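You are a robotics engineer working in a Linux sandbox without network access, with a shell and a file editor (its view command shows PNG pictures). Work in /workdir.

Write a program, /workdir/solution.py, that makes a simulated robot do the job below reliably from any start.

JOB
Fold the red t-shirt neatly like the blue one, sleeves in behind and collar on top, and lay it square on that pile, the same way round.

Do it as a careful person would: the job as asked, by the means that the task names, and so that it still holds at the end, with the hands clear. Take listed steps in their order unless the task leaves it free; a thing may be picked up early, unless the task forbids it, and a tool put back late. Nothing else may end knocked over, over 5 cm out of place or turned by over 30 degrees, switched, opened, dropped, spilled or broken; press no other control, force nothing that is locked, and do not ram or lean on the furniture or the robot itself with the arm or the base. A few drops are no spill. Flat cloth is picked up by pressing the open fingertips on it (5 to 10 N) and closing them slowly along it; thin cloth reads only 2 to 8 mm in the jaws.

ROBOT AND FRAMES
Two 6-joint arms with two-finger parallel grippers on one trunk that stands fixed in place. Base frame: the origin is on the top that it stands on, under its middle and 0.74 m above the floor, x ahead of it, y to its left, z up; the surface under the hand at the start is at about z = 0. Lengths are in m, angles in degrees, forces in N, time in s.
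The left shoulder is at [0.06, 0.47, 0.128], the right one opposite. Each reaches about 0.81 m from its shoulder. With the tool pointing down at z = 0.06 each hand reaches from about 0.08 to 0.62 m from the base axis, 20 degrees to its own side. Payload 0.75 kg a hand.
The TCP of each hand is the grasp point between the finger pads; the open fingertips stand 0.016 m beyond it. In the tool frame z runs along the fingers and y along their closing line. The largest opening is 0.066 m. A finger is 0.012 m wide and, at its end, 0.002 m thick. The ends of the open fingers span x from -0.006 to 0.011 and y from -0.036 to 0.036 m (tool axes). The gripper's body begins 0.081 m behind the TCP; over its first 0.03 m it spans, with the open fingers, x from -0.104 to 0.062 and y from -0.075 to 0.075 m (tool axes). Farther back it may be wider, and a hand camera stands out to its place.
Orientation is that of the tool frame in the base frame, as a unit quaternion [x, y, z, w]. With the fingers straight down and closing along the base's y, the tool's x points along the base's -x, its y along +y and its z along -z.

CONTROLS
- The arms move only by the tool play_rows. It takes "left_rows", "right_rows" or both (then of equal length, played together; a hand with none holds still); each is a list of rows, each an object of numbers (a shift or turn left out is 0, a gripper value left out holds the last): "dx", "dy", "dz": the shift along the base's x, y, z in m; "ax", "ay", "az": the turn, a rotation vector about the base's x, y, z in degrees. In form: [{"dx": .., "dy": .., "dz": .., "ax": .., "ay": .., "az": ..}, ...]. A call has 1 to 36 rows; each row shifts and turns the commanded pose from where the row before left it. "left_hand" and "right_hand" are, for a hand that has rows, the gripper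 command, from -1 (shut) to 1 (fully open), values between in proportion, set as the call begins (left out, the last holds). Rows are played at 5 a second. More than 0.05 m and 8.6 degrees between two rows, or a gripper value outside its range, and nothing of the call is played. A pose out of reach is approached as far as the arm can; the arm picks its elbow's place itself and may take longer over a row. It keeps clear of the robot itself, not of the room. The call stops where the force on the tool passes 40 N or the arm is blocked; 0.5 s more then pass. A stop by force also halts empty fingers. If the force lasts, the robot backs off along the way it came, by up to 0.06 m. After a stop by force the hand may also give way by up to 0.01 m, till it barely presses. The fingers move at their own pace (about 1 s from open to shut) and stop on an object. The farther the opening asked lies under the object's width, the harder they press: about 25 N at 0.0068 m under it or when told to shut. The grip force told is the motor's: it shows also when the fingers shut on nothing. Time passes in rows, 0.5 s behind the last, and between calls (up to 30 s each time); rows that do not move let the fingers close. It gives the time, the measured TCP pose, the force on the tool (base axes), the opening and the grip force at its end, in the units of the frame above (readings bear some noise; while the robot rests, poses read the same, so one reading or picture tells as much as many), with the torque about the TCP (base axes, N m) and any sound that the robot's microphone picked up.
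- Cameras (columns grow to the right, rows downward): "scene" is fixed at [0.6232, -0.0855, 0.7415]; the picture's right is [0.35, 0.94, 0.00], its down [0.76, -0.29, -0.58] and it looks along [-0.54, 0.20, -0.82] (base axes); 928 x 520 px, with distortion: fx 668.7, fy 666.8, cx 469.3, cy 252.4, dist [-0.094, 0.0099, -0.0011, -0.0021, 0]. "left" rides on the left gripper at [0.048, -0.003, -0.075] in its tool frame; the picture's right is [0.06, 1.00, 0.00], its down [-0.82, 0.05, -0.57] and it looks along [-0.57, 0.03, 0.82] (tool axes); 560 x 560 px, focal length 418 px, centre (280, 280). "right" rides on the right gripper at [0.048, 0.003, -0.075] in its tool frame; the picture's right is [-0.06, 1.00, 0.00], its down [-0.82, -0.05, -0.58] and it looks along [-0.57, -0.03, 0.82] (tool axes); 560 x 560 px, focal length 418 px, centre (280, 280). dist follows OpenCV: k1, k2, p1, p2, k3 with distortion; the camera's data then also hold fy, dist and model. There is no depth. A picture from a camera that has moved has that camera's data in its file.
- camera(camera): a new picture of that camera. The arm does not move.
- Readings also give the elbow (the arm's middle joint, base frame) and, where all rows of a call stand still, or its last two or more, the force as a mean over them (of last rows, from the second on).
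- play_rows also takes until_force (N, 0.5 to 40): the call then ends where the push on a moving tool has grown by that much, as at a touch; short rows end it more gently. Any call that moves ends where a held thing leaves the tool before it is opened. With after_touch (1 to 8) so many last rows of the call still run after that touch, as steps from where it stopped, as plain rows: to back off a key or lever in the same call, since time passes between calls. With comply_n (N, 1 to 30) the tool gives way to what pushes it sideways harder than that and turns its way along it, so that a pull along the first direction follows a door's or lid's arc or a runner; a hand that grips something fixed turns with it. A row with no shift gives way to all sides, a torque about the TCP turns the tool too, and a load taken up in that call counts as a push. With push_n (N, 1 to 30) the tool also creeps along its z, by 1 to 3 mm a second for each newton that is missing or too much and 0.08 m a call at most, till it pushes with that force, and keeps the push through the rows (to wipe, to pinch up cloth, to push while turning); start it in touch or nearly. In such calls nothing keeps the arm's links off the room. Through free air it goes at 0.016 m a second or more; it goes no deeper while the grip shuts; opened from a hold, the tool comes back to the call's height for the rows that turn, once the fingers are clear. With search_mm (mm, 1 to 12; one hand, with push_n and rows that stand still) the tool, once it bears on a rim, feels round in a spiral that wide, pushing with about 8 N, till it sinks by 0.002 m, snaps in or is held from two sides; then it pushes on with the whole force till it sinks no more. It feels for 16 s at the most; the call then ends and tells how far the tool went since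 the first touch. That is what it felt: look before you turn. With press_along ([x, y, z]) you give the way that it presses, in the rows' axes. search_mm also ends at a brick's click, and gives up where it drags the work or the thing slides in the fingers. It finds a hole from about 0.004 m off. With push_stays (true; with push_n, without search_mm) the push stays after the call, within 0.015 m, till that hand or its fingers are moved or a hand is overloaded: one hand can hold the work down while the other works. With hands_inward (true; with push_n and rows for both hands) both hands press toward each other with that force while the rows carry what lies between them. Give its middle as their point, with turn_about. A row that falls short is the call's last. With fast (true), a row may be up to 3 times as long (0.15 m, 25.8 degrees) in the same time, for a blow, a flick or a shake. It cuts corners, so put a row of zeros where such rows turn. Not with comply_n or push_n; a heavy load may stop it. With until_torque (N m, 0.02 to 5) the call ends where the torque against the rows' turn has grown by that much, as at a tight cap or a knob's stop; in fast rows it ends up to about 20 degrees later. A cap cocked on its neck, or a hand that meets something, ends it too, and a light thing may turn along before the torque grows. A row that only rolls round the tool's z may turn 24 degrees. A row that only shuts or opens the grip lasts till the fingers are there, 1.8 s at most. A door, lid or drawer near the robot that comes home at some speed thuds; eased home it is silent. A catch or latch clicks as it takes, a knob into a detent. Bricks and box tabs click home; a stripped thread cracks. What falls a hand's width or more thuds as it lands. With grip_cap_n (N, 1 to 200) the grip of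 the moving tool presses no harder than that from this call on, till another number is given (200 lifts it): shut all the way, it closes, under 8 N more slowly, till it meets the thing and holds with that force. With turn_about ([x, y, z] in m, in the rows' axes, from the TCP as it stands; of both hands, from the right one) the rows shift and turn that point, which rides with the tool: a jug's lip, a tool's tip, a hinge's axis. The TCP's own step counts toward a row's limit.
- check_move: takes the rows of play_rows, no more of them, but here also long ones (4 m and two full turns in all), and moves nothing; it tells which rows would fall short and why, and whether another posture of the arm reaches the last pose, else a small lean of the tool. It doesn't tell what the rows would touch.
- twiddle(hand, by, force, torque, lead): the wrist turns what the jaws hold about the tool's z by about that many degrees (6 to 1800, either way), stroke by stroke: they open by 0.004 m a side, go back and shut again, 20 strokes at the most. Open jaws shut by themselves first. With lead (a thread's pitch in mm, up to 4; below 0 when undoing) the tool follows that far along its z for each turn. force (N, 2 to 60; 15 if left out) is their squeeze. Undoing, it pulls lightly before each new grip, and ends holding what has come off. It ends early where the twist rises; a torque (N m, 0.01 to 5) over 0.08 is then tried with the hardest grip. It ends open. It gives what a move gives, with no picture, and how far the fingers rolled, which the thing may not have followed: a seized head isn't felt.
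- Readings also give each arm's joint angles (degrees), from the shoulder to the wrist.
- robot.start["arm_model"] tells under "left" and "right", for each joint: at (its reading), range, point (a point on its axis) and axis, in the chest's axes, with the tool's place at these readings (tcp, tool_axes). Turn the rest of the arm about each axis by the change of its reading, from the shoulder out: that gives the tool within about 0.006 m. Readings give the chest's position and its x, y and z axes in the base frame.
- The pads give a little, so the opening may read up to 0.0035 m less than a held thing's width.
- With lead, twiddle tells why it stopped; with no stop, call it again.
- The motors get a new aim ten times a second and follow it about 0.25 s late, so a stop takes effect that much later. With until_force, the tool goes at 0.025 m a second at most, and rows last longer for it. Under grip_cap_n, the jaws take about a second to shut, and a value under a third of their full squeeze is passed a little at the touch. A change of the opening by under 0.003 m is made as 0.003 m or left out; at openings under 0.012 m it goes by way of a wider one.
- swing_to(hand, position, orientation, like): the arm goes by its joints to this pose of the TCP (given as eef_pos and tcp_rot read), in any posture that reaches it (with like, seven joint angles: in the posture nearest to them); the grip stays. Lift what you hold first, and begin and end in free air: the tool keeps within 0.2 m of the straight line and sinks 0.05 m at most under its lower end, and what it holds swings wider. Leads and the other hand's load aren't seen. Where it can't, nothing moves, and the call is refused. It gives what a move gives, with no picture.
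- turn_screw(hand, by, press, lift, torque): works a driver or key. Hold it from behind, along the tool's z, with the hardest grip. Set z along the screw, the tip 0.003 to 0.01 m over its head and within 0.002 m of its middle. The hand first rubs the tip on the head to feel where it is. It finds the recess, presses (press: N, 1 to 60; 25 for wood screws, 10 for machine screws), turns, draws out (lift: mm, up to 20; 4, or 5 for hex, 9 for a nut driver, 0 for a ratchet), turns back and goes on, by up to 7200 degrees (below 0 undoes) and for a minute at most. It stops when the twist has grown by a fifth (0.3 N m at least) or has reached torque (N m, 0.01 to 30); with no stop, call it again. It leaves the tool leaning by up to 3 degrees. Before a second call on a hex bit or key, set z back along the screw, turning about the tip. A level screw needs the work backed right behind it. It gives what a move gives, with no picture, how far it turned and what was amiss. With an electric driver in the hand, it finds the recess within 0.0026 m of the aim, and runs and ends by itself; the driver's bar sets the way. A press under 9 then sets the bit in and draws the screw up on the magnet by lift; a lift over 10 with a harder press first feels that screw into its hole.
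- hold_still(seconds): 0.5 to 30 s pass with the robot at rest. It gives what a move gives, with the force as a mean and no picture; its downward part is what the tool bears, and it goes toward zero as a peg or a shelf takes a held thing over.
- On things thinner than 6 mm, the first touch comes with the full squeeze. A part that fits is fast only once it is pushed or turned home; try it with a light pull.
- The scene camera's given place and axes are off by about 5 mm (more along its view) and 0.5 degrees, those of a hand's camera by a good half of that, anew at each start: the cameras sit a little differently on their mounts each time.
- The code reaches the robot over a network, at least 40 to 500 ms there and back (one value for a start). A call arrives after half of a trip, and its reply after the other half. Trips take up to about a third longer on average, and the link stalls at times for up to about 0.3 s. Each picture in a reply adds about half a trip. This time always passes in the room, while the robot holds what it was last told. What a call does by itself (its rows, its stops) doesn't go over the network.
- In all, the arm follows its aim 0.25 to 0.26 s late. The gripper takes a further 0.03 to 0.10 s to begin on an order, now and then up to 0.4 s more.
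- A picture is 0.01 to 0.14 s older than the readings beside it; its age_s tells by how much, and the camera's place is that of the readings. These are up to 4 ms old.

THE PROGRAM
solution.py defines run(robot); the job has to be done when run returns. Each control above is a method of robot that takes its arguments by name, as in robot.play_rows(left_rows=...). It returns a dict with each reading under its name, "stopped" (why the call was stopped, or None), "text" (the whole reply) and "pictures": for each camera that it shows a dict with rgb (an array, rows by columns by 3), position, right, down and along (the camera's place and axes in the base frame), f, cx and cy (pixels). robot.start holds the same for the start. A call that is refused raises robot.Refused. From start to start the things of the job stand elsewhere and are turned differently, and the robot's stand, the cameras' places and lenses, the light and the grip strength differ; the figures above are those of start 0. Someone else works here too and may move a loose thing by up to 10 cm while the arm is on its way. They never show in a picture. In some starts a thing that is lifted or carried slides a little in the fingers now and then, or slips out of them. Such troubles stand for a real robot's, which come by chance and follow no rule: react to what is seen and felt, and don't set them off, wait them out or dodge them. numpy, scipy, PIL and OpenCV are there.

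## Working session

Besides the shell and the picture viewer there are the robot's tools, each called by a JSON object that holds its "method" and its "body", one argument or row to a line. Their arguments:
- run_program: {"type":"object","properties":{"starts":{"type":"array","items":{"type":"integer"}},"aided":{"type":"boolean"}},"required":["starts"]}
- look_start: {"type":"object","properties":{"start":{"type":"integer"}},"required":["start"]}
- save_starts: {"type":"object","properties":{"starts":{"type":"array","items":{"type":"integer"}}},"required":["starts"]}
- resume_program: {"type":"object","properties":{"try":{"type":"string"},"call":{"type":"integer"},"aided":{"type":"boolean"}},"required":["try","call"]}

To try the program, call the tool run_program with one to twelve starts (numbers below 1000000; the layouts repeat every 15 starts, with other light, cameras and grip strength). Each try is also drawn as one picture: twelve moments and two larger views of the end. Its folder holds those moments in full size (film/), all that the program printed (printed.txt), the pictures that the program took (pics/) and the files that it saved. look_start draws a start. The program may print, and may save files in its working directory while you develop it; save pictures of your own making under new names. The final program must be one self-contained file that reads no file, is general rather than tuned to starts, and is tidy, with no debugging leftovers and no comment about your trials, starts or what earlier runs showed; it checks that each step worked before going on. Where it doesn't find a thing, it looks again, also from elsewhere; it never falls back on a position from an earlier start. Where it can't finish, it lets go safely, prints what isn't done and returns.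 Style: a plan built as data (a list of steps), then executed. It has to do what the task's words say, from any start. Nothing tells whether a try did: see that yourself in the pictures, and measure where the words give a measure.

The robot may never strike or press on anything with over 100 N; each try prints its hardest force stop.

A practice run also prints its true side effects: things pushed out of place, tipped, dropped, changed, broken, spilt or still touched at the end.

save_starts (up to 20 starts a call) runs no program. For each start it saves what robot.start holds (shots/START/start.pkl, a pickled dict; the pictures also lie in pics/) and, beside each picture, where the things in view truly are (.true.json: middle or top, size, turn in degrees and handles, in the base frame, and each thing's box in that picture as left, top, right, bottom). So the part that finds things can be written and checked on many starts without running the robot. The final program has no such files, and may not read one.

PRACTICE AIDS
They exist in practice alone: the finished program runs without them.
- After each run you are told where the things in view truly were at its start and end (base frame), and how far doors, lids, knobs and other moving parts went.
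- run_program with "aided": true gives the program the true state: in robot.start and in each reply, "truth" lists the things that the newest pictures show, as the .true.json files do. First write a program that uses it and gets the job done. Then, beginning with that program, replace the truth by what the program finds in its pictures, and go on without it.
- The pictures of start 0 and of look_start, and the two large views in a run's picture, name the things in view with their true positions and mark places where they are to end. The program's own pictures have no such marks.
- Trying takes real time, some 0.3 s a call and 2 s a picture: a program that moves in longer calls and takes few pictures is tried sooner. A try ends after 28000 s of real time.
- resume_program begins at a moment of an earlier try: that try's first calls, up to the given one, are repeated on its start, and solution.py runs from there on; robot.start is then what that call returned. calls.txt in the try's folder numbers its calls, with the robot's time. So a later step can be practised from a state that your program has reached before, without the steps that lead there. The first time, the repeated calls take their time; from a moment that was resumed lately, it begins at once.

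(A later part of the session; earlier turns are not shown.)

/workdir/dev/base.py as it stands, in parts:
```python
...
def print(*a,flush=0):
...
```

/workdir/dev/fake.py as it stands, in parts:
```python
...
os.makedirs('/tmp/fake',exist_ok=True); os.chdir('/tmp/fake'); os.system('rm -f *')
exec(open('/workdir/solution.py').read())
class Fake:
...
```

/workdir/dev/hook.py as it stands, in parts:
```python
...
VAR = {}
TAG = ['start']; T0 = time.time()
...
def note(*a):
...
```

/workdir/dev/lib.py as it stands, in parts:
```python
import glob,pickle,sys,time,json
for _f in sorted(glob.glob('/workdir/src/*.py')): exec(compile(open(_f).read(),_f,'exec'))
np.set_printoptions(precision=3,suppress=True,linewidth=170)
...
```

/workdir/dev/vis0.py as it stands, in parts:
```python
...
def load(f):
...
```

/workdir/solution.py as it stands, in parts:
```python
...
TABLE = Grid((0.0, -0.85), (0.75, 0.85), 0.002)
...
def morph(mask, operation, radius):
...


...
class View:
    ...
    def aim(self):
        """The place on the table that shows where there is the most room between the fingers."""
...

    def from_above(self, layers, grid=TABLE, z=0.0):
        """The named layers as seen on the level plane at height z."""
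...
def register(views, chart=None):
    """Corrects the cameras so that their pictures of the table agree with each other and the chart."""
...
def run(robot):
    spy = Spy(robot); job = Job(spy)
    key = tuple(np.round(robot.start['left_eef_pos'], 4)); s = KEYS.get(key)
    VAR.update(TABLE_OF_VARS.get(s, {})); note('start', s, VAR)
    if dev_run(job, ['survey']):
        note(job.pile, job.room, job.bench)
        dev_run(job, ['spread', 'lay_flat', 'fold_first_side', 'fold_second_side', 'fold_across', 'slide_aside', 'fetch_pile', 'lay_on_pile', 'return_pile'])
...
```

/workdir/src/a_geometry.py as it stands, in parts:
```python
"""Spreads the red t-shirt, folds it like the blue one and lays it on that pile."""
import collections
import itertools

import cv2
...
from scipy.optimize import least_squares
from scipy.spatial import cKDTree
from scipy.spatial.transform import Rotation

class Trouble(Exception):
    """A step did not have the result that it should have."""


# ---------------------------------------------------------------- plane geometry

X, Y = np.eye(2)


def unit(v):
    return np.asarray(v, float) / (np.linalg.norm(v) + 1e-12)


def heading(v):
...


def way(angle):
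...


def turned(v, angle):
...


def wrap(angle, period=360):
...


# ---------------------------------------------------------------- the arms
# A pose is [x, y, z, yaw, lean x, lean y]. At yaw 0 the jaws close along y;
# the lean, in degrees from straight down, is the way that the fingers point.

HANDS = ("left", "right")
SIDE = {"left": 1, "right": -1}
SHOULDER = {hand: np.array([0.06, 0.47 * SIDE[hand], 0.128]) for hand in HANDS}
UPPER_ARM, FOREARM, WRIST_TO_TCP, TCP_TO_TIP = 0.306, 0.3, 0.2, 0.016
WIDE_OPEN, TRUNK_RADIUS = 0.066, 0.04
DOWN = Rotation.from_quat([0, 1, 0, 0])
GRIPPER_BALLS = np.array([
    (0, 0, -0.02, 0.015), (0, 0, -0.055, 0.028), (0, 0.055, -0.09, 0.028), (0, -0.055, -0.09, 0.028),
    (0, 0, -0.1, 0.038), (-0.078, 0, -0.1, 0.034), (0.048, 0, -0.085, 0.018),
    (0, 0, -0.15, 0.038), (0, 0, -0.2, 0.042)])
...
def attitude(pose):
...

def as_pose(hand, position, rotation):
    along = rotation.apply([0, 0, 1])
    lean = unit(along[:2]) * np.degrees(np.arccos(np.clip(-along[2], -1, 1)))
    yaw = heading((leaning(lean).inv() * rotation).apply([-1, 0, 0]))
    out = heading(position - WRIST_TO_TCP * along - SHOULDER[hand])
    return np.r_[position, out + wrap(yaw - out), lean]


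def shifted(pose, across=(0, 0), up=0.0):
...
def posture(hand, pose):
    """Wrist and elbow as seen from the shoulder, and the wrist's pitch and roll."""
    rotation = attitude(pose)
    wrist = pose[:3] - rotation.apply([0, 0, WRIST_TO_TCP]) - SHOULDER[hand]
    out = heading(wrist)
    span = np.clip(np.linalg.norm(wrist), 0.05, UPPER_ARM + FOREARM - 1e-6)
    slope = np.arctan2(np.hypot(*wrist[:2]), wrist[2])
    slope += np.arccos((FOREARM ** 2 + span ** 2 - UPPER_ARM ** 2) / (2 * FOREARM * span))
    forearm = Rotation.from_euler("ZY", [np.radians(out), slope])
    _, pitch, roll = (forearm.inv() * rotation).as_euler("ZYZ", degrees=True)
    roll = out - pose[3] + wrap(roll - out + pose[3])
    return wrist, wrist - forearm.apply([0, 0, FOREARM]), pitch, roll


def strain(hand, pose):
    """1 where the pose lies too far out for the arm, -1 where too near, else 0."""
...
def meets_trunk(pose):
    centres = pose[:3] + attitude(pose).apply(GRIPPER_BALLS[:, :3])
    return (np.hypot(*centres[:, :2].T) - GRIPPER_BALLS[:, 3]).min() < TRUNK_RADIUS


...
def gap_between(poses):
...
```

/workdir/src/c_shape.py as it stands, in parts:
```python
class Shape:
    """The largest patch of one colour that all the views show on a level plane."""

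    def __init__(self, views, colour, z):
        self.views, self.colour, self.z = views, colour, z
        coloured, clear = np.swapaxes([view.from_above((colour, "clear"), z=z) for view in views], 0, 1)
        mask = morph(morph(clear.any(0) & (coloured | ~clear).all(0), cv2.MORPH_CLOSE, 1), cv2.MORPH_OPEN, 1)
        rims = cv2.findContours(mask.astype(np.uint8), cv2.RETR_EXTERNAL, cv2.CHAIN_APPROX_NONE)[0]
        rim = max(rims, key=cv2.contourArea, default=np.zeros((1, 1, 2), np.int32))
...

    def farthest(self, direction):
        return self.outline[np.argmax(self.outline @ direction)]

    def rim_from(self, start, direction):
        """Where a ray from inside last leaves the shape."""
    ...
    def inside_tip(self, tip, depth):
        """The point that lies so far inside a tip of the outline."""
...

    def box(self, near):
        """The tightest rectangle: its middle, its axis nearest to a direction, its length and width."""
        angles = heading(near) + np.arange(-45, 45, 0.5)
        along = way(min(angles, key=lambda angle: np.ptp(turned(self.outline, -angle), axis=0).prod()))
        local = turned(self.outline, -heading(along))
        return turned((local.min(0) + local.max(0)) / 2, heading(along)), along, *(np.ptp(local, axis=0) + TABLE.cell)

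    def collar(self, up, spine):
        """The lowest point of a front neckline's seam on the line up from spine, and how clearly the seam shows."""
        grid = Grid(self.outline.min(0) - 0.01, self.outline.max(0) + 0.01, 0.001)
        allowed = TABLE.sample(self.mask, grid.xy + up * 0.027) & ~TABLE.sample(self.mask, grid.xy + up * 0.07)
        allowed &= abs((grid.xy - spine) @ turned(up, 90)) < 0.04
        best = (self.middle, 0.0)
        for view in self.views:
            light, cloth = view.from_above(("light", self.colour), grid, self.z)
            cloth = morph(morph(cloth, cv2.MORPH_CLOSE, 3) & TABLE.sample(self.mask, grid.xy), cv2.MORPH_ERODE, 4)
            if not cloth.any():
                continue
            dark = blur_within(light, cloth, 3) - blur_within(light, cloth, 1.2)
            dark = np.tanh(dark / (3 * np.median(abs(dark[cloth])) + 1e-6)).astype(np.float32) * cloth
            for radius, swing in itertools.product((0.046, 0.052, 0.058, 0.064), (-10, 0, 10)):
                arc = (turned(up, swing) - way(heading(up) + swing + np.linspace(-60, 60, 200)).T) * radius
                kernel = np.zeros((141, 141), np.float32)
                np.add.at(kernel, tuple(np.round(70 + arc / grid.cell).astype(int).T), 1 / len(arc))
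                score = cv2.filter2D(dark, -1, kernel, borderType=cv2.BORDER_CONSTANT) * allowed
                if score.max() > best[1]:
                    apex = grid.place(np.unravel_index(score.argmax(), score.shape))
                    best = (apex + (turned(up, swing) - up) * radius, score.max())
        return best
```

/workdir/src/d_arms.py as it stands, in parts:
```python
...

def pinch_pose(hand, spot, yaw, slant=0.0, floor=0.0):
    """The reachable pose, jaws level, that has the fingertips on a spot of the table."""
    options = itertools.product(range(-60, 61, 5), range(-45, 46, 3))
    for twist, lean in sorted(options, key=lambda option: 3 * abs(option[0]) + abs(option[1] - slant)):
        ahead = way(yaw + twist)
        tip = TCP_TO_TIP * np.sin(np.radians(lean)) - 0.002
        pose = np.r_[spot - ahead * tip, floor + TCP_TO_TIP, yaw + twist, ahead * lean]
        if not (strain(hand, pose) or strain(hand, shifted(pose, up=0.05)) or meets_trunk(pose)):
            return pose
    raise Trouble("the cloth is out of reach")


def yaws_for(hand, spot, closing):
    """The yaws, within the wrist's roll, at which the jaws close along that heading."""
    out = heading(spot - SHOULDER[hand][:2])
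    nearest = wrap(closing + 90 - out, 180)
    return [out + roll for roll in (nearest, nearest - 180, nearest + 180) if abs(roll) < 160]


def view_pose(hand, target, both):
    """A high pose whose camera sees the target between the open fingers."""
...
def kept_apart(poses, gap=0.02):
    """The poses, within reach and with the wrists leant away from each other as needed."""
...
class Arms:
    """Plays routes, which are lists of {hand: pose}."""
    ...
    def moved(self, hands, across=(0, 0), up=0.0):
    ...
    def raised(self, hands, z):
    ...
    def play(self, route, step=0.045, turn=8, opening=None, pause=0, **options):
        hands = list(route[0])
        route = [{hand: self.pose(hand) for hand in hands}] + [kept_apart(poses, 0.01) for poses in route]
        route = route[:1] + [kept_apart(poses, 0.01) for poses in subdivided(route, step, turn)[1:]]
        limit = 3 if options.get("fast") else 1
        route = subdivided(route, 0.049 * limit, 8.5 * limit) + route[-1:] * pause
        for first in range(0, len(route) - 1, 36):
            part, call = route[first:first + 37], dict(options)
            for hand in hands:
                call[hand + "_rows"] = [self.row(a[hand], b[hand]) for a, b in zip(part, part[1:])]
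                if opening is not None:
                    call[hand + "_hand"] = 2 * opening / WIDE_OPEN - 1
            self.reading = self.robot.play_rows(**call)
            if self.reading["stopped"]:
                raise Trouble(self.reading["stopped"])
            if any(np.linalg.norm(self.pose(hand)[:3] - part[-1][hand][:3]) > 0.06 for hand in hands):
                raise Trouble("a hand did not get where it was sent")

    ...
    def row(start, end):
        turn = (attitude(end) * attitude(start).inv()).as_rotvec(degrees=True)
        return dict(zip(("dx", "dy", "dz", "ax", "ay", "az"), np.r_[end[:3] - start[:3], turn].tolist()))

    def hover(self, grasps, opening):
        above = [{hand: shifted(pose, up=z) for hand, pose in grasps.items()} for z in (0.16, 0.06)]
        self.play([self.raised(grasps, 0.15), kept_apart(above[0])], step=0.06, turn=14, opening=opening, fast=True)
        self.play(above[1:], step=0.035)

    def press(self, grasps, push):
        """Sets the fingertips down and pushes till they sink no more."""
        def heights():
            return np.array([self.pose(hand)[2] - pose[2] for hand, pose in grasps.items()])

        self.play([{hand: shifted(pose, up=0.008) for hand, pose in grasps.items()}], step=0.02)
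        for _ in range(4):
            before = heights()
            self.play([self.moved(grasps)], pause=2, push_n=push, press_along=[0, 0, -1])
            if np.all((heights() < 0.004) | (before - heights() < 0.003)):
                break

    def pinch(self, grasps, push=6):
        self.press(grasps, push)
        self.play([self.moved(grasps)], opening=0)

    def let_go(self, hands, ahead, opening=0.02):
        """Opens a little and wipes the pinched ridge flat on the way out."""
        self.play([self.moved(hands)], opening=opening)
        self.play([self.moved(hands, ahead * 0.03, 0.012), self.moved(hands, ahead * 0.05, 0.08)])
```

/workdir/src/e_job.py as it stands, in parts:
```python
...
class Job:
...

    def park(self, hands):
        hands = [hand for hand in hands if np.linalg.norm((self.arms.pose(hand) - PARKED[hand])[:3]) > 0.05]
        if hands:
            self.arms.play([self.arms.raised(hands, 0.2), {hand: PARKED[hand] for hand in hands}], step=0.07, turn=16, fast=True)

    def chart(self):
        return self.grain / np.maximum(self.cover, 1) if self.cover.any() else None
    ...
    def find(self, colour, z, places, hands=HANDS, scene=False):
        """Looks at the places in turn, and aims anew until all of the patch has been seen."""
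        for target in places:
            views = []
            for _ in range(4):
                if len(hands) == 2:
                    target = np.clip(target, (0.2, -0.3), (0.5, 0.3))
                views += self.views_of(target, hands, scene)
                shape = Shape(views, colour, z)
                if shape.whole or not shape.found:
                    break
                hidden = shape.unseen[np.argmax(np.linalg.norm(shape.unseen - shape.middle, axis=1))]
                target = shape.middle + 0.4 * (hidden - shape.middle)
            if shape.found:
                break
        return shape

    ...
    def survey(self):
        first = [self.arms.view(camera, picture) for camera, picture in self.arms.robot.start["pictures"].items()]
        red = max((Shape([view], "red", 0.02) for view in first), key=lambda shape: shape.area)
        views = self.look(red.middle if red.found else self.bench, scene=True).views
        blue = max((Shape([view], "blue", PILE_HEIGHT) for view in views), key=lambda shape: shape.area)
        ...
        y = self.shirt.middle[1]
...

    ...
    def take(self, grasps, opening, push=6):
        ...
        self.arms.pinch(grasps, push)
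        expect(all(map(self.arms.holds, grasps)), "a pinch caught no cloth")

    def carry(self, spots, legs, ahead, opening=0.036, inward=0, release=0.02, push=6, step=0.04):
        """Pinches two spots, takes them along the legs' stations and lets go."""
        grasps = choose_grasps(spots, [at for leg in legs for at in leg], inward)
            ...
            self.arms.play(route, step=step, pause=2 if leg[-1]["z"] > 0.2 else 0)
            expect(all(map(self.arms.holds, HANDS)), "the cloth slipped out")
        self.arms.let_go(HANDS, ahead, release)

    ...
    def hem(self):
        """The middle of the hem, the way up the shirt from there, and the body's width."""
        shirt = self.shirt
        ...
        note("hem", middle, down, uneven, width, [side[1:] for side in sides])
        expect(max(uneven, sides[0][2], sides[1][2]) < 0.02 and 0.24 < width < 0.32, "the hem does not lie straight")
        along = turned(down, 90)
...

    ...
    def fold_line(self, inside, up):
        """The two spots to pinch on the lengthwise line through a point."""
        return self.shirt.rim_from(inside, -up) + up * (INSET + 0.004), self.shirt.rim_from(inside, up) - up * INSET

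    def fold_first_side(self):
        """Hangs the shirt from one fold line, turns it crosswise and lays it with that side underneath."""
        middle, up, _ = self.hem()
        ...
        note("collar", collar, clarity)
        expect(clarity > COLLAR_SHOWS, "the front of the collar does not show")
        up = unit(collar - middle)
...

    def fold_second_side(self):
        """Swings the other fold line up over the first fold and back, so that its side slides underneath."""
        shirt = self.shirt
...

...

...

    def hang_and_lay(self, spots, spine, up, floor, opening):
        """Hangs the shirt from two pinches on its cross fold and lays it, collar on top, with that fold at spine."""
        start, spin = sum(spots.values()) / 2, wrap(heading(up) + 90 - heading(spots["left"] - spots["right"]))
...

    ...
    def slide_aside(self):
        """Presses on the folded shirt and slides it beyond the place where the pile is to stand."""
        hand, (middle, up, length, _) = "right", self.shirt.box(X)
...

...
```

```bash
cd /workdir; cp -r src /tmp/src_run009; python3 - <<'E'
import re
p='src/a_geometry.py'; s=open(p).read()
s=s.replace('''    """A step did not have the result that it should have."""
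''','''    """A step did not have the result that it should have."""


class Missed(Trouble):
    """A step broke off without harm and can simply be begun again."""


def expect(condition, complaint, kind=Trouble):
    if not condition:
        raise kind(complaint)
''')
s=s.replace('''# A pose is [x, y, z, yaw, lean x, lean y]. At yaw 0 the jaws close along y;
# the lean, in degrees from straight down, is the way that the fingers point.''','''# A pose is [x, y, z, yaw, lean x, lean y] of the fingertips. At yaw 0 the jaws close
# along y; the lean, in degrees from straight down, is the way that the fingers point.''')
s=s.replace('''UPPER_ARM, FOREARM, WRIST_TO_TCP, TCP_TO_TIP = 0.306, 0.3, 0.2, 0.016
WIDE_OPEN, TRUNK_RADIUS = 0.066, 0.04
''','''UPPER_ARM, FOREARM, WIDE_OPEN, TRUNK_RADIUS = 0.306, 0.3, 0.066, 0.04
WRIST, TCP, FINGERTIP = np.array([(0, 0, -0.2), (0, 0, 0), (0.002, 0, 0.016)])  # in the tool frame
''')
s=s.replace('''def as_pose(hand, position, rotation):''','''def on_tool(pose, points):
    return pose[:3] + attitude(pose).apply(points - FINGERTIP)


def as_pose(hand, tcp, rotation):''')
s=s.replace('''    out = heading(position - WRIST_TO_TCP * along - SHOULDER[hand])
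    return np.r_[position, out''','''    out = heading(tcp + rotation.apply(WRIST) - SHOULDER[hand])
    return np.r_[tcp + rotation.apply(FINGERTIP), out''')
s=s.replace('''    rotation = attitude(pose)
    wrist = pose[:3] - rotation.apply([0, 0, WRIST_TO_TCP]) - SHOULDER[hand]
''','''    wrist = on_tool(pose, WRIST) - SHOULDER[hand]
''').replace("(forearm.inv() * rotation)","(forearm.inv() * attitude(pose))")
s=s.replace("pose[:3] + attitude(pose).apply(GRIPPER_BALLS[:, :3])","on_tool(pose, GRIPPER_BALLS[:, :3])")
open(p,'w').write(s)

p='src/c_shape.py'; s=open(p).read()
s=s.replace('''class Shape:''','''Box = collections.namedtuple("Box", "middle up length width")


class Shape:''')
s=s.replace('''    def farthest(self, direction):
        return self.outline[np.argmax(self.outline @ direction)]
''','''    def has_moved(self, view):
        """Whether a close view shows the patch elsewhere."""
        coloured, wood, clear = view.from_above((self.colour, "wood", "clear"), z=self.z)
        wrong = coloured & ~morph(self.mask, cv2.MORPH_DILATE, 8) | wood & morph(self.mask, cv2.MORPH_ERODE, 8)
        near = clear & (np.linalg.norm(TABLE.xy - view.pivot[:2], axis=2) < 0.09)
        note("moved", (wrong & near).sum() / max(1, near.sum()))
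        return (wrong & near).sum() > 0.07 * near.sum()

    def farthest(self, direction):
        return self.outline[np.argmax(self.outline @ direction)]

    def farthest_from(self, point):
        return self.outline[np.argmax(np.linalg.norm(self.outline - point, axis=1))]
''')
a=s.index("    def box(self, near):"); b=s.index("    def collar(")
s=s[:a]+'''    def box(self, up):
        local = turned(self.outline, -heading(up))
        return Box(turned((local.min(0) + local.max(0)) / 2, heading(up)), up, *(np.ptp(local, axis=0) + TABLE.cell))

    def tightest_box(self, near):
        boxes = [self.box(turned(near, angle)) for angle in np.arange(-45, 45, 0.5)]
        return min(boxes, key=lambda box: box.length * box.width)

'''+s[b:]
open(p,'w').write(s)

p='src/d_arms.py'; s=open(p).read()
a=s.index("def pinch_pose"); b=s.index("def yaws_for")
s=s[:a]+'''def pinch_pose(hand, spot, yaw, slant=0.0, floor=0.0, leeway=60):
    """The reachable pose, jaws level and nearest to this yaw and slant, with the fingertips on a spot."""
    options = itertools.product(range(-leeway, leeway + 1, 5), range(-45, 46, 3))
    for twist, lean in sorted(options, key=lambda option: 1.5 * option[0] ** 2 + (option[1] - slant) ** 2):
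        pose = np.r_[spot, floor, yaw + twist, way(yaw + twist) * lean]
        if not (strain(hand, pose) or strain(hand, shifted(pose, up=0.05)) or meets_trunk(pose)):
            return pose
    raise Trouble("the place is out of reach")


'''+s[b:]
s=s.replace('''np.r_[end[:3] - start[:3], turn].tolist()))''','''np.r_[shift, turn].tolist()))''').replace('''        turn = (attitude(end)''','''        shift = on_tool(end, TCP) - on_tool(start, TCP)
        turn = (attitude(end)''')
s=s.replace("0.049 * limit","0.047 * limit")
a=s.index("    def press(")
s=s[:a]+'''    def press(self, grasps, push):
        """Sets the fingertips down and pushes till they sink no more."""
        self.play([{hand: shifted(pose, up=0.01) for hand, pose in grasps.items()}], step=0.02)
        for _ in range(5):
            before = self.moved(grasps)
            self.play([before], pause=2, push_n=push, press_along=[0, 0, -1])
            if all(before[hand][2] - self.pose(hand)[2] < 0.002 for hand in grasps):
                break

    def rub(self, hand, poses, push):
        """Sets the fingertips down at the first pose and takes them through the others with that push."""
        self.press({hand: poses[0]}, push)
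        for pose in poses[1:]:
            pose = shifted(pose, up=self.pose(hand)[2] - pose[2])
            self.play([{hand: pose}], step=0.012, push_n=push, press_along=[0, 0, -1])
            expect(np.linalg.norm((self.pose(hand) - pose)[:2]) < 0.03, "the fingers are stuck")

    def let_go(self, hands, ahead, opening=0.02):
        """Opens a little and wipes the pinched ridge flat on the way out."""
        self.play([self.moved(hands)], opening=opening)
        self.play([self.moved(hands, ahead * 0.03, 0.012), self.moved(hands, ahead * 0.05, 0.08)])
'''
open(p,'w').write(s)
E
cat > src/e_carry.py <<'E'
# ---------------------------------------------------------------- carrying with two hands

Station = collections.namedtuple("Station", "middle z spin tilt span inward", defaults=(0, 0 * X, None, 10))
Station.__doc__ = "Where two hands hold the line between their pinches; with no inward, they lean as at the pinch."


def line_poses(spots, grasps, at):
    line = spots["left"] - spots["right"]
    along, span = turned(unit(line), at.spin), at.span or np.linalg.norm(line) - 0.003
    poses = {}
    for hand, grasp in grasps.items():
        lean = turned(grasp[4:], at.spin) if at.inward is None else -SIDE[hand] * along * at.inward
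        poses[hand] = np.r_[at.middle + SIDE[hand] * along * span / 2, at.z, grasp[3] + at.spin, at.tilt + lean]
    return poses


def choose_grasps(spots, stations, inward):
    """Pinches across the line between two spots that leave the wrists the most room on the way."""
    along = unit(spots["left"] - spots["right"])
    options = []
    for yaws in itertools.product(*(yaws_for(hand, spots[hand], heading(along) + 90) for hand in HANDS)):
        for lean in range(inward, 46, 3):
            grasps = {hand: pinch_pose(hand, spots[hand], yaw, -SIDE[hand] * lean * (along @ way(yaw)))
                      for hand, yaw in zip(HANDS, yaws)}
            if gap_between(grasps) > 0.015:
                route = [grasps] + [line_poses(spots, grasps, at) for at in stations]
                rolls = np.abs([[posture(hand, poses[hand])[3] for hand in HANDS] for poses in route]).max(0)
                if rolls.max() < 185:
                    options.append((rolls.sum() + 20 * np.maximum(rolls - 155, 0).sum() + 3 * lean, grasps))
                break
    expect(options, "there is no room for both hands")
    return min(options, key=lambda option: option[0])[1]


def between_hands(a, b):
    """Two spots, each given to the hand on its side."""
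    return dict(zip(HANDS, sorted((a, b), key=lambda spot: -spot[1])))


def span_of(spots):
    return np.linalg.norm(spots["left"] - spots["right"])


def spin_to(spots, up):
    """The turn that brings the line between two spots square to a direction."""
    return wrap(heading(up) + 90 - heading(spots["left"] - spots["right"]))
E
rm src/e_job.py
cat > src/f_job.py <<'E'
# ---------------------------------------------------------------- the job

SLEEVE_SPAN = 0.425     # between pinches at the two sleeve ends
PILE_HEIGHT = 0.041
MEETING = np.array([0.305, -0.12])  # where both hands reach all of the pile
PARKED = {hand: np.array([0.33, 0.3 * SIDE[hand], 0.33, 0, 10, 0]) for hand in HANDS}
COLLAR_SHOWS = 0.52     # seam score from which a front neckline counts as seen
TOLERANCE = 0.025       # for the size and the edges of the folded shirt


class Eyes:
    """Finds patches of colour with the hand cameras, tied together by a chart of the table's grain."""

    def __init__(self, arms):
        self.arms = arms
        self.grain, self.cover = np.zeros((2, *TABLE.shape), np.float32)
        self.squint = collections.defaultdict(lambda: np.zeros(2))  # how far a camera looks beside its aim

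    def views_of(self, target, hands):
        arms, charted = self.arms, self.cover.any()
        arms.park([hand for hand in HANDS if hand not in hands])
        poses = {hand: view_pose(hand, target - self.squint[hand, len(hands)], len(hands) == 2) for hand in hands}
        arms.play([arms.raised(hands, 0.15), poses], step=0.07, turn=16, opening=WIDE_OPEN, fast=True)
        views = [arms.view(camera) for camera in (hands if charted else (*hands, "scene"))]
        for view, ties in zip(views, register(views, self.grain / np.maximum(self.cover, 1) if charted else None)):
            if ties >= 20:
                grain = view.grain() * (self.cover < 4)
                self.grain += grain
                self.cover += grain != 0
        for hand, view in zip(hands, views):
            self.squint[hand, len(hands)] = np.clip(self.squint[hand, len(hands)] + view.aim() - target, -0.08, 0.08)
        return views[:len(hands)]

    def find(self, colour, z, places, hands=HANDS):
        """Looks at the places in turn, and aims anew until all of the patch has been seen."""
        for target in places:
            views = []
            for _ in range(4):
                if len(hands) == 2:
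                    target = np.clip(target, (0.2, -0.3), (0.5, 0.3))
                views += self.views_of(target, hands)
                shape = Shape(views, colour, z)
                if shape.whole or not shape.found:
                    break
                hidden = shape.unseen[np.argmax(np.linalg.norm(shape.unseen - shape.middle, axis=1))]
                target = shape.middle + 0.4 * (hidden - shape.middle)
            if shape.found:
                return shape
        raise Missed(f"the {colour} shirt is not to be seen")


class Job:
    """What is known about the table, the steps that work on it and the measures that check them."""

    def __init__(self, robot):
        self.arms = Arms(robot)
        self.eyes = Eyes(self.arms)
        self.shirt = None                   # the red shape, until it is touched
        self.bench = np.array([0.34, 0.0])  # the middle of the free part of the table
        self.room = (-0.3, 0.3)             # how far that part goes along y
        self.whereabouts = self.bench       # where the red shirt should be
        self.up = X                         # from its hem to its collar
        self.folded_side = -X               # from its middle to the first side fold
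        self.as_found = True
        self.face_down = False
        self.pile = self.home = None        # the pile's box now, and before it was fetched
        self.pile_top = None                # the shape of the uppermost shirt on it
        self.seat = None                    # shift and turn of the pile under the red shirt
        self.misses = 0                     # how often the present step has been begun in vain

    # ------------------------------------------------------------ looking and measuring

    def look(self, z=0.005):
        if self.shirt is None:
            self.shirt = self.eyes.find("red", z, [self.whereabouts] + [self.bench + y * Y for y in (0, -0.3, 0.3)])
        elif self.shirt.z != z:
            self.shirt = Shape(self.shirt.views, "red", z)
        self.whereabouts = self.shirt.middle
        return self.shirt

    def look_at_pile(self, guess):
        hand = "left" if guess[1] > 0 else "right"
        places = [guess] + [np.array([0.4, y * SIDE[hand]]) for y in (0.3, 0.6, 0.1)]
        if self.seat:
            self.pile_top = top = self.eyes.find("red", PILE_HEIGHT + 0.015, places, [hand])
            box = top.box(-top.edge(top.middle, -self.pile.up, 0.06)[1])
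            shift, turn = self.seat
            self.pile = self.pile._replace(middle=box.middle + turned(shift, heading(box.up)), up=turned(box.up, turn))
        else:
            self.pile_top = top = self.eyes.find("blue", PILE_HEIGHT - 0.01, places, [hand])
            expect(top.whole and top.area > 0.02, "the blue shirt is partly hidden", Missed)
            box = top.tightest_box(X)
            ups = [turned(box.up, angle) for angle in (0, 90, 180, 270)]
            self.pile = top.box(max(ups, key=lambda up: up @ self.pile.up if self.pile else top.collar(up, box.middle)[1]))
        note("pile", self.pile)

    def lane(self, y, right, left):
        """The y nearest to this one that keeps so far from the things on the right and on the left."""
        return np.clip(y, self.room[0] + right, self.room[1] - left)

    def hem(self):
        """The middle of the hem, the way up the shirt from there, and the body's width."""
        shirt = self.look()
        middle, down, uneven = shirt.edge(shirt.middle, -self.up, 0.09)
        sides = [shirt.edge(middle - down * 0.08, turned(down, angle), 0.05) for angle in (90, -90)]
        across = unit(sides[0][1] - sides[1][1])
        width = (sides[0][0] - sides[1][0]) @ across
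        note("hem", middle, down, uneven, width, [side[1:] for side in sides], shirt.area)
        square = all(abs(side[1] @ down) < 0.25 for side in sides) and max(uneven, sides[0][2], sides[1][2]) < 0.02
        expect(square and 1.5 < width / self.pile.width < 1.9, "the hem does not lie straight")
        return middle + turned(down, 90) * (((sides[0][0] + sides[1][0]) / 2 - middle) @ across), -down, width

    def front(self):
        """The middles of the hem and of the neckline of the shirt that lies open, front up."""
        middle, up, width = self.hem()
        collar, clarity = self.shirt.collar(up, middle)
        across = turned(up, 90)
        length = (self.shirt.farthest(up) - middle) @ up
        slopes = [length - (self.shirt.rim_from(middle + across * width * side, up) - middle) @ up for side in (0.4, -0.4)]
        note("front", clarity, "skew", (collar - middle) @ across, "length", length, slopes)
        expect(length > 1.2 * width, "the top of the shirt is turned in")
        self.face_down = clarity < COLLAR_SHOWS
        expect(not self.face_down, "the front of the collar does not show")
        slack = 0.006 * self.misses
        expect(max(slopes) < 0.05 + slack and abs((collar - middle) @ across) < 0.016 + slack, "the shirt lies askew")
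        return middle, collar

    def first_fold(self):
        """The middle of the folded edge, the way across the shirt from there, and how far it is to the collar."""
        shirt = self.look()
        edge, outward, uneven = shirt.edge(shirt.tightest_box(X).middle, self.folded_side, 0.12)
        self.up = turned(outward, 90) * np.sign(turned(outward, 90) @ self.up)
        collar, clarity = shirt.collar(self.up, edge - outward * (self.pile.width / 2 - 0.015))
        half = (edge - collar) @ outward
        note("side1", edge, outward, uneven, half, clarity, "hemwide", (edge - shirt.rim_from(edge - self.up * 0.12, -outward)) @ outward)
        expect(uneven < 0.025 and clarity > COLLAR_SHOWS and 0.28 < half / self.pile.width < 0.53, "the first side fold is crooked")
        return edge, -outward, half

    def neat(self, box, fill):
        """Checks that the folded shirt is as wide as the pile, fills its box and has its collar in the middle."""
        collar, clarity = self.shirt.collar(box.up, box.middle)
        note("neat", box, "fill", self.shirt.area / box.length / box.width, "collar", (collar - box.middle) @ turned(box.up, 90), clarity)
        expect(abs(box.width - self.pile.width) < TOLERANCE, "the folded shirt is not as wide as the pile")
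        expect(self.shirt.area > fill * box.length * box.width, "the folded shirt is not square")
        expect(clarity > COLLAR_SHOWS and abs((collar - box.middle) @ turned(box.up, 90)) < 0.02, "the collar is not in the middle")
        return box

    def strip(self):
        return self.neat(self.look(0.01).tightest_box(self.up), 0.8)

    def packet(self, floor=0.0):
        shirt = self.look(floor + 0.015)
        box = self.neat(shirt.box(-shirt.edge(shirt.middle, -self.up, 0.06)[1]), 0.78)
        expect(abs(box.length - self.pile.length) < TOLERANCE, "the folded shirt is not as long as the pile")
        return box

    def room_made(self):
        expect(self.look(0.015).farthest(-X)[0] > MEETING[0] + self.pile.length / 2 + 0.015, "the shirt is in the pile's way")

    def pile_near(self):
        expect(np.linalg.norm(self.pile.middle - MEETING) < 0.025 + 0.005 * self.misses, "the pile is not within reach")

    def on_pile(self):
        box, pile = self.packet(PILE_HEIGHT), self.pile
        square = self.shirt.box(pile.up)
        beside = turned(square.middle - pile.middle, -heading(pile.up))
        note("laid", beside, heading(box.up) - heading(pile.up), square[2:])
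        expect(max(abs(beside) + abs(np.subtract(square[2:], pile[2:])) / 2) < TOLERANCE, "the shirt is not square on the pile")
        expect(not Shape(self.shirt.views, "blue", PILE_HEIGHT).found, "the pile is not under the shirt")
        self.seat = turned(pile.middle - box.middle, -heading(box.up)), heading(pile.up) - heading(box.up)
        self.pile_top = self.shirt

    def pile_home(self):
        if self.home:
            note("home", self.pile.middle - self.home.middle, heading(self.pile.up) - heading(self.home.up))
            expect(np.linalg.norm(self.pile.middle - self.home.middle) < 0.02 + 0.004 * self.misses, "the pile is not in its place")
        self.home = None

    # ------------------------------------------------------------ handling

    def inset(self, depth):
        """How far inside an edge to pinch: deeper after each miss."""
        return depth + 0.003 * min(self.misses, 3)

    def approach(self, shape, poses, opening):
        self.arms.hover(poses, opening)
        if self.misses < 2:
            expect(not any(shape.has_moved(self.arms.view(hand)) for hand in poses), "something has been moved", Missed)

    def take(self, grasps, opening, push=6):
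        shirt, self.shirt = self.shirt, None
        self.approach(shirt, grasps, opening)
        self.arms.press(grasps, push)
        self.arms.play([self.arms.moved(grasps)], opening=0)
        if not all(map(self.arms.holds, grasps)):
            self.arms.let_go(grasps, 0 * X, opening)
            raise Missed("a pinch caught no cloth")

    def carry(self, spots, legs, ahead, opening=0.036, inward=0, release=0.02, push=6, step=0.04):
        """Pinches two spots, takes them along the legs' stations and lets go."""
        grasps = choose_grasps(spots, [at for leg in legs for at in leg], inward)
        self.take(grasps, opening, push)
        for leg in legs:
            route = [kept_apart(line_poses(spots, grasps, at)) for at in leg]
            self.arms.play(route, step=step, pause=2 if leg[-1].z > 0.2 else 0)
            expect(all(map(self.arms.holds, HANDS)), "the cloth slipped out")
            note(self.arms.view("scene") and "")
        self.arms.let_go(HANDS, ahead, release)

    def trail(self, hand):
        """Lets the shirt hang from one hand and draws it out on the free table."""
        self.arms.park([other for other in HANDS if other != hand])
        side, y, here = SIDE[hand], self.bench[1], self.arms.pose(hand)
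        if self.home:
            places = [(0.54, self.lane(-0.05, 0.16, 0.24), z) for z in (0.4, 0.06)]
        else:
            places = [(0.56, y + side * 0.15, 0.46), (0.23, y - side * 0.11, 0.07), (0.18, y - side * 0.15, 0.015)]
        route = [np.r_[place, here[3], 0, 0] for place in [(*here[:2], 0.3), (0.4, y + side * 0.15, 0.5)] + places]
        self.whereabouts = np.mean(places, axis=0)[:2]
        self.arms.play([{hand: pose} for pose in route], step=0.04)
        self.arms.let_go([hand], 0 * X, 0.04)

    def draw_out(self, spot, floor=0.0):
        hand = "left" if spot[1] + self.bench[1] > 0 else "right"
        self.arms.park([other for other in HANDS if other != hand])
        self.take({hand: pinch_pose(hand, spot, heading(spot - SHOULDER[hand][:2]), floor=floor)}, 0.04)
        self.trail(hand)

    def free_hands(self):
        """Lays down what the hands still hold and lifts them."""
        holding = sorted(filter(self.arms.holds, HANDS), key=lambda hand: -SIDE[hand] * self.bench[1])[:1]
        others = [hand for hand in HANDS if hand not in holding]
        self.arms.play([self.arms.moved(others)], opening=WIDE_OPEN)
        self.arms.play([self.arms.raised(others, 0.15)])
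        for hand in holding:
            self.trail(hand)

    def push_pile(self, goal, up):
        """Slides the pile by its lowest shirt, with open fingers that run along the table."""
        pile = self.pile
        hand = "left" if self.home.middle[1] > 0 else "right"
        quarter = round(heading(turned(goal - pile.middle, -heading(pile.up))) / 90)
        ahead, behind = turned(pile.up, 90 * quarter), (pile.length, pile.width)[quarter % 2] / 2 + 0.012
        travel, aside = turned(goal - pile.middle, -heading(ahead))
        course = turned((1, np.clip(aside / travel, -0.35, 0.35)), heading(ahead))
        spin = np.clip(wrap(heading(up) - heading(pile.up)), -100 * travel, 100 * travel)
        yaw = yaws_for(hand, pile.middle - ahead * behind, heading(ahead) + 90)[0] if quarter % 2 == 0 else heading(ahead)

        def pusher(part, back=0.0):
            spot = pile.middle + course * travel * part - turned(course * behind + ahead * back, spin * part)
            return pinch_pose(hand, spot, yaw + spin * part, VAR.get("lean", 12) * (way(yaw) @ ahead), leeway=0)

        poses = [pusher(0, 0.02)] + [pusher(part) for part in np.linspace(0, 1, 2 + int(travel / 0.1))[1:]]
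        self.arms.park([other for other in HANDS if other != hand])
        with contextlib.suppress(Trouble):
            self.approach(self.pile_top, {hand: poses[0]}, WIDE_OPEN)
            self.arms.rub(hand, poses, 2)
        reached = self.arms.pose(hand)[:2] + course * behind
        self.arms.play([self.arms.moved([hand], -ahead * 0.02, 0.012), self.arms.moved([hand], -ahead * 0.03, 0.1)])
        self.look_at_pile(reached)

    # ------------------------------------------------------------ steps

    def survey(self):
        first = [self.arms.view(camera, picture) for camera, picture in self.arms.robot.start["pictures"].items()]
        red = max((Shape([view], "red", 0.02) for view in first), key=lambda shape: shape.area)
        self.shirt, self.whereabouts = None, red.middle if red.found else self.bench
        views = self.look().views
        blue = max((Shape([view], "blue", PILE_HEIGHT) for view in views), key=lambda shape: shape.area)
        self.look_at_pile(blue.middle if blue.found else np.array([0.4, -0.4]))
        bare = np.any([np.any(view.from_above(("wood", "red")), axis=0) for view in views + self.pile_top.views], axis=0)
        things = TABLE.xy[morph(~bare, cv2.MORPH_OPEN, 4) & (abs(TABLE.xy[..., 0] - 0.36) < 0.17)][:, 1]
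        y = self.shirt.middle[1]
        self.room = things[things < y - 0.1].max(initial=-0.6), things[things > y + 0.1].min(initial=0.6)
        self.bench = np.array([0.34, self.lane(-0.02 if self.room[0] < -0.26 else 0.02, 0.25, 0.255)])

    def room_to_work(self):
        note("room", self.room, self.bench)
        expect(self.room[1] - self.room[0] > SLEEVE_SPAN, "there is no room to spread the shirt")

    def clear_bench(self):
        """After a setback: takes the shirt off the fetched pile and pushes that back."""
        if self.home:
            self.seat = None
            shirt = self.look(PILE_HEIGHT)
            cells = TABLE.xy[morph(shirt.mask, cv2.MORPH_ERODE, 6)]
            out = abs(turned(cells - self.pile.middle, -heading(self.pile.up))) - np.array(self.pile[2:]) / 2
            nearest = np.argmin(out.max(1))
            if out[nearest].max() < 0:
                self.draw_out(cells[nearest], PILE_HEIGHT)
            self.look_at_pile(self.pile.middle)
            self.shirt = None
            self.return_pile()

    def spread(self):
        """Stretches the shirt between two tips that lie far apart and draws it out on the table."""
        shirt, y = self.look(0.008), self.bench[1]
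        if self.as_found:
            lines = shirt.outline[:, None] - shirt.outline
            ends = np.unravel_index(np.argmax(np.linalg.norm(lines, axis=2) + 0.15 * lines[..., 1]), lines.shape[:2])
            tips = shirt.outline[list(ends)]
        else:
            tips = shirt.farthest(X), shirt.farthest_from(shirt.farthest(X))
        first, second = (shirt.inside_tip(tip, self.inset(0.015)) for tip in tips)
        spots = between_hands(first, second)
        span = SLEEVE_SPAN if self.as_found else span_of(spots)
        self.up, self.face_down = -X, True
        if span < 0.9 * SLEEVE_SPAN:
            return self.draw_out(first)
        spin = spin_to(spots, X)
        lift = [Station((first + second) / 2, 0.11, inward=24),
                Station((0.45, y), 0.32, spin, span=max(0.29, span_of(spots) - 0.01), inward=30),
                Station((0.5, y), 0.31, spin, span=span, inward=30)]
        lay = [Station((x, y), z, spin, span=span - 0.003, inward=30) for x, z in ((0.48, 0.266), (0.28, 0.066), (0.21, 0.016))]
        self.carry(spots, [lift, lay], 0 * X, opening=0.045, inward=24, release=0.04)
        self.as_found, self.whereabouts = False, self.bench

    def lay_flat(self):
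        """Hangs the shirt from its hem corners and lays it out, turned over if it lies face down."""
        middle, up, _ = self.hem()
        y, across = self.bench[1], turned(up, 90)
        spots = between_hands(*(self.shirt.rim_from(middle + up * 0.014, side) - side * 0.014 for side in (across, -across)))
        spin, span = spin_to(spots, X), span_of(spots) - VAR.get("slack0", 0.002)
        back = np.sign(up[0]) * (-1 if self.face_down else 1)
        lift = [Station(middle + up * 0.03, 0.065), Station((0.345 - np.sign(up[0]) * 0.015, y), 0.255, span=span)]
        lift += [Station((0.345 + back * out, y), 0.385, spin, span=span) for out in (0.11, 0.205)]
        lay = [Station((0.345 + back * out, y), z, spin, max(back, 0) * tilt * X, span)
               for out, z, tilt in ((0.172, 0.348, 0), (-0.13, 0.055, 20), (-0.187, 0.008, 30))]
        self.carry(spots, [lift, lay], -back * X, opening=0.04, inward=12)
        self.up, self.face_down, self.whereabouts = back * X, False, self.bench

    def fold_line(self, inside, up):
        """The two spots to pinch on the lengthwise line through a point."""
        return self.shirt.rim_from(inside, -up) + up * self.inset(0.022), self.shirt.rim_from(inside, up) - up * self.inset(0.022)

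    def fold_first_side(self):
        """Hangs the shirt from one fold line, turns it crosswise and lays it with that side underneath."""
        middle, collar = self.front()
        up = unit(collar - middle)
        hands = HANDS if self.bench[1] < 0 else HANDS[::-1]
        side = turned(up, 90 * SIDE[hands[0]] * np.sign(up[0]))
        low, high = self.fold_line((middle + collar) / 2 + side * (self.pile.width / 2 - 0.016 - VAR.get("narrow", 0.005)), up)
        spots = dict(zip(hands, (high, low)))
        spin = spin_to(spots, X)
        ahead = X * np.sign(turned(side, spin)[0])
        start, centre = (low + high) / 2, np.array([0.33, self.lane(-0.05 * SIDE[hands[0]], 0.21, 0.27)])
        end = centre + ahead * 0.116
        lift = [Station(start - side * 0.02, 0.065), Station((start + centre * X) / 2, 0.285),
                Station(centre * (1, 0.5), 0.365, spin * 0.3), Station(centre, 0.365, spin * 0.65),
                Station(centre - ahead * 0.11, 0.365, spin), Station(end - ahead * 0.33, 0.357, spin)]
        lay = [Station(end - ahead * 0.31, 0.317, spin), Station(end - ahead * 0.06, 0.055, spin, -15 * ahead),
               Station(end, 0.007, spin, -15 * ahead)]
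        self.carry(spots, [lift, lay], ahead)
        self.up, self.folded_side, self.whereabouts = turned(up, spin), ahead, centre

    def fold_second_side(self):
        """Swings the other fold line up over the first fold and back, so that its side slides underneath."""
        edge, ahead, first_half = self.first_fold()
        half = self.pile.width / 2 - VAR.get("narrow", 0.005)
        radius, drag = first_half + half + 0.003, np.clip(2 * (half - first_half) - 0.008, 0.02, 0.04)
        ends = self.fold_line(edge + ahead * radius, self.up)
        hinge = sum(ends) / 2 - ahead * radius

        def swung(angle, slack, shift=0.0, tilt=0):
            out, z = way(angle) * (radius - slack)
            return Station(hinge + ahead * (out + shift), 0.005 + z, tilt=-ahead * tilt)

        lift = [swung(20, 0.016), swung(40, 0.018), swung(60, 0.016), swung(85, 0.005)]
        lay = [swung(60, 0.01, -0.004, 15), swung(40, 0.01, -0.008, 30), swung(20, 0.012, drag * 0.2 - 0.008, 30),
               swung(1, 0.018, drag, 15)]
        self.carry(between_hands(*ends), [lift, lay], ahead, inward=9, step=0.032)
        self.whereabouts = hinge + ahead * radius / 2

    def hang_and_lay(self, spots, spine, up, floor, opening):
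        """Hangs the shirt from two pinches on its cross fold and lays it, collar on top, with that fold at spine."""
        start, spin = sum(spots.values()) / 2, spin_to(spots, up)
        grip = dict(span=span_of(spots) - VAR.get("slack", 0.004), inward=VAR.get("inward", None))
        top = 0.222 + floor
        lift = [Station(start, top, **grip), Station((start + spine + up * 0.2) / 2, top, spin / 2, **grip),
                Station(spine + up * 0.21, top, spin, **grip)]
        lay = [Station(spine + up * ahead, floor + z, spin, up * tilt, **grip)
               for ahead, z, tilt in ((0.19, 0.182, 0), (0.07, 0.062, 20), (0.012, 0.015, 20))]
        self.carry(spots, [lift, lay], -up, opening=opening, push=8, step=0.035, release=0.025)
        self.up, self.whereabouts = up, spine + up * self.pile.length / 2

    def spots_across(self, inside, up):
        """The two spots to pinch on the crosswise line through a point."""
        left, right = (self.shirt.rim_from(inside, turned(up, angle)) for angle in (90, -90))
        half = turned(up, 90) * max(np.linalg.norm(left - right) / 2 - VAR.get("inset", 0.03), 0.053)
        return dict(left=(left + right) / 2 + half, right=(left + right) / 2 - half)

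    def fold_across(self):
        middle, up, length, _ = self.strip()
        spots = self.spots_across(middle + up * (length / 2 - self.pile.length - 0.004), up)
        self.hang_and_lay(spots, np.array([0.3, self.lane(-0.05, 0.16, 0.24)]), X, 0.0, VAR.get("op", 0.06))

    def slide_aside(self):
        """Presses on the folded shirt and slides it beyond the place where the pile is to stand."""
        middle, up, length, _ = self.packet()
        goal = np.array([MEETING[0] + self.pile.length / 2 + 0.04 + length / 2, self.lane(-0.05, 0.16, 0.24)])
        hand = "left" if goal[1] > 0 else "right"
        spot, spin = middle + X * 0.035, -heading(up)
        end = goal + turned(spot - middle, spin)
        yaw = heading(end - SHOULDER[hand][:2])
        poses = [pinch_pose(hand, spot, yaw - spin, leeway=0), pinch_pose(hand, end, yaw, leeway=0)]
        shirt, self.shirt = self.shirt, None
        self.arms.park([other for other in HANDS if other != hand])
        self.approach(shirt, {hand: poses[0]}, WIDE_OPEN)
        self.arms.rub(hand, poses, 4)
        self.whereabouts = goal

    def fetch_pile(self):
        self.look_at_pile(self.pile.middle)
        self.home = self.home or self.pile
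        gap = MEETING - self.pile.middle
        self.push_pile(self.pile.middle + gap * X if abs(gap[0]) > 0.33 * abs(gap[1]) + 0.015 else MEETING, X)

    def lay_on_pile(self):
        self.shirt = None
        middle, up, _, _ = self.packet()
        spine = self.shirt.edge(middle, -up, 0.06)[0]
        spots = {hand: spot - up * (0.03 - self.inset(VAR.get("deep", 0.011))) for hand, spot in self.spots_across(spine + up * 0.03, up).items()}
        self.hang_and_lay(spots, self.pile.middle - self.pile.up * self.pile.length / 2, self.pile.up, PILE_HEIGHT, VAR.get("op2", 0.04))

    def return_pile(self):
        self.push_pile(self.home.middle, self.home.up)
E
cat > src/g_plan.py <<'E'
# ---------------------------------------------------------------- the plan
# A step whose check fails is done again up to "repeats" times; any other setback
# leads back to clearing the bench and spreading the shirt anew.

Step = collections.namedtuple("Step", "goal action check repeats")
PLAN = [
    Step("find the shirt and the pile", Job.survey, Job.room_to_work, 3),
    Step("clear the bench", Job.clear_bench, Job.pile_home, 5),
    Step("spread the shirt", Job.spread, Job.hem, 0),
    Step("lay it flat, front up", Job.lay_flat, Job.front, 4),
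    Step("fold one side and sleeve behind", Job.fold_first_side, Job.first_fold, 0),
    Step("fold the other side and sleeve behind", Job.fold_second_side, Job.strip, 0),
    Step("fold the lower half behind", Job.fold_across, Job.packet, 0),
    Step("make room for the pile", Job.slide_aside, Job.room_made, 2),
    Step("slide the pile to where both hands reach it", Job.fetch_pile, Job.pile_near, 5),
    Step("lay the shirt on the pile", Job.lay_on_pile, Job.on_pile, 0),
    Step("slide the pile back to its place", Job.return_pile, Job.pile_home, 6),
]
RESTART = 1
MOST_MISSES = 6
PATIENCE = 1500  # s of the robot's time after which the job is not begun anew


def run(robot):
    job, done = Job(robot), 0
    setbacks = (Trouble, robot.Refused)
    while done < len(PLAN):
        step, acted = PLAN[done], False
        note(TAG.__setitem__(0, step.action.__name__.replace("_", "")) or "begin")
        try:
            step.action(job)
            acted = True
            step.check(job)
            done, job.misses = done + 1, 0
        except setbacks as setback:
            note("SETBACK", setback, print(step.action.__name__, str(setback)[:50]) or "")
            with contextlib.suppress(*setbacks):
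                job.free_hands()
            job.misses += 1
            harmless = isinstance(setback, Missed) and not acted
            if job.misses <= (MOST_MISSES if harmless else step.repeats * acted):
                continue
            if job.arms.reading["t"] > VAR.get("patience", PATIENCE) or done in (0, RESTART, len(PLAN) - 1):
                print(f"Stopped, as {setback}. Not done: " + "; ".join(step.goal for step in PLAN[done:]) + ".")
                break
            done, job.misses, job.as_found = RESTART, 0, False
    with contextlib.suppress(*setbacks):
        job.arms.park(HANDS)
E
python3 - <<'E'
p='/workdir/src/d_arms.py'; s=open(p).read()
s=s.replace('''    def hover(self''','''    def park(self, hands):
        hands = [hand for hand in hands if np.linalg.norm((self.pose(hand) - PARKED[hand])[:3]) > 0.05]
        if hands:
            self.play([self.raised(hands, 0.2), {hand: PARKED[hand] for hand in hands}], step=0.07, turn=16, fast=True)

    def hover(self''')
s=s.replace('''def pinch_pose''','''PARKED = {hand: np.array([0.33, 0.3 * SIDE[hand], 0.33, 0, 10, 0]) for hand in HANDS}


def pinch_pose''',1)
open(p,'w').write(s)
p='/workdir/src/f_job.py'; s=open(p).read()
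s=s.replace('''PARKED = {hand: np.array([0.33, 0.3 * SIDE[hand], 0.33, 0, 10, 0]) for hand in HANDS}
''','');open(p,'w').write(s)
p='/workdir/src/a_geometry.py'; s=open(p).read()
s=s.replace("import collections\n","import collections\nimport contextlib\n").replace("from scipy.spatial import cKDTree\n","");open(p,'w').write(s)
E
cat > dev/build.py <<'E'
import glob,sys,pickle,re,numpy as np
parts=[open(f).read() for f in sorted(glob.glob('/workdir/src/*.py'))]
if len(sys.argv)>1:
    K={tuple(float(x) for x in np.round(pickle.load(open(f,'rb'))['left_eef_pos'],4)):int(f.split('/')[-2]) for f in glob.glob('/workdir/shots/*/start.pkl')}
    parts+=[open('/workdir/dev/hook.py').read(),'KEYS='+repr(K)+'\n']+[open('/workdir/dev/'+f).read() for f in sys.argv[1:]]
s='\n\n'.join(parts)
if len(sys.argv)==1:
    s=re.sub(r'(?m)^ *note\(.*\n','',s); s=re.sub(r'VAR\.get\("\w+", ([^()]*)\)',r'\1',s); assert 'VAR' not in s and 'note(' not in s
compile(s,'s','exec'); open('/workdir/solution.py','w').write(s)
E
grep -n cKDTree src/*
```

```text
(no output)
```

{"method": "save_starts", "body": {
  "starts": [15,16,17,18,19,20,21,22,23,24,25,26,27,28,29]
}}

```text
shots/15: start.pkl, pics/000_scene.true.json, pics/000_right.true.json, pics/000_left.true.json
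shots/16: start.pkl, pics/000_scene.true.json, pics/000_right.true.json, pics/000_left.true.json
shots/17: start.pkl, pics/000_scene.true.json, pics/000_right.true.json, pics/000_left.true.json
shots/18: start.pkl, pics/000_scene.true.json, pics/000_right.true.json, pics/000_left.true.json
shots/19: start.pkl, pics/000_scene.true.json, pics/000_right.true.json, pics/000_left.true.json
shots/20: start.pkl, pics/000_scene.true.json, pics/000_right.true.json, pics/000_left.true.json
shots/21: start.pkl, pics/000_scene.true.json, pics/000_right.true.json, pics/000_left.true.json
shots/22: start.pkl, pics/000_scene.true.json, pics/000_right.true.json, pics/000_left.true.json
shots/23: start.pkl, pics/000_scene.true.json, pics/000_right.true.json, pics/000_left.true.json
shots/24: start.pkl, pics/000_scene.true.json, pics/000_right.true.json, pics/000_left.true.json
shots/25: start.pkl, pics/000_scene.true.json, pics/000_right.true.json, pics/000_left.true.json
shots/26: start.pkl, pics/000_scene.true.json, pics/000_right.true.json, pics/000_left.true.json
shots/27: start.pkl, pics/000_scene.true.json, pics/000_right.true.json, pics/000_left.true.json
shots/28: start.pkl, pics/000_scene.true.json, pics/000_right.true.json, pics/000_left.true.json
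shots/29: start.pkl, pics/000_scene.true.json, pics/000_right.true.json, pics/000_left.true.json
```

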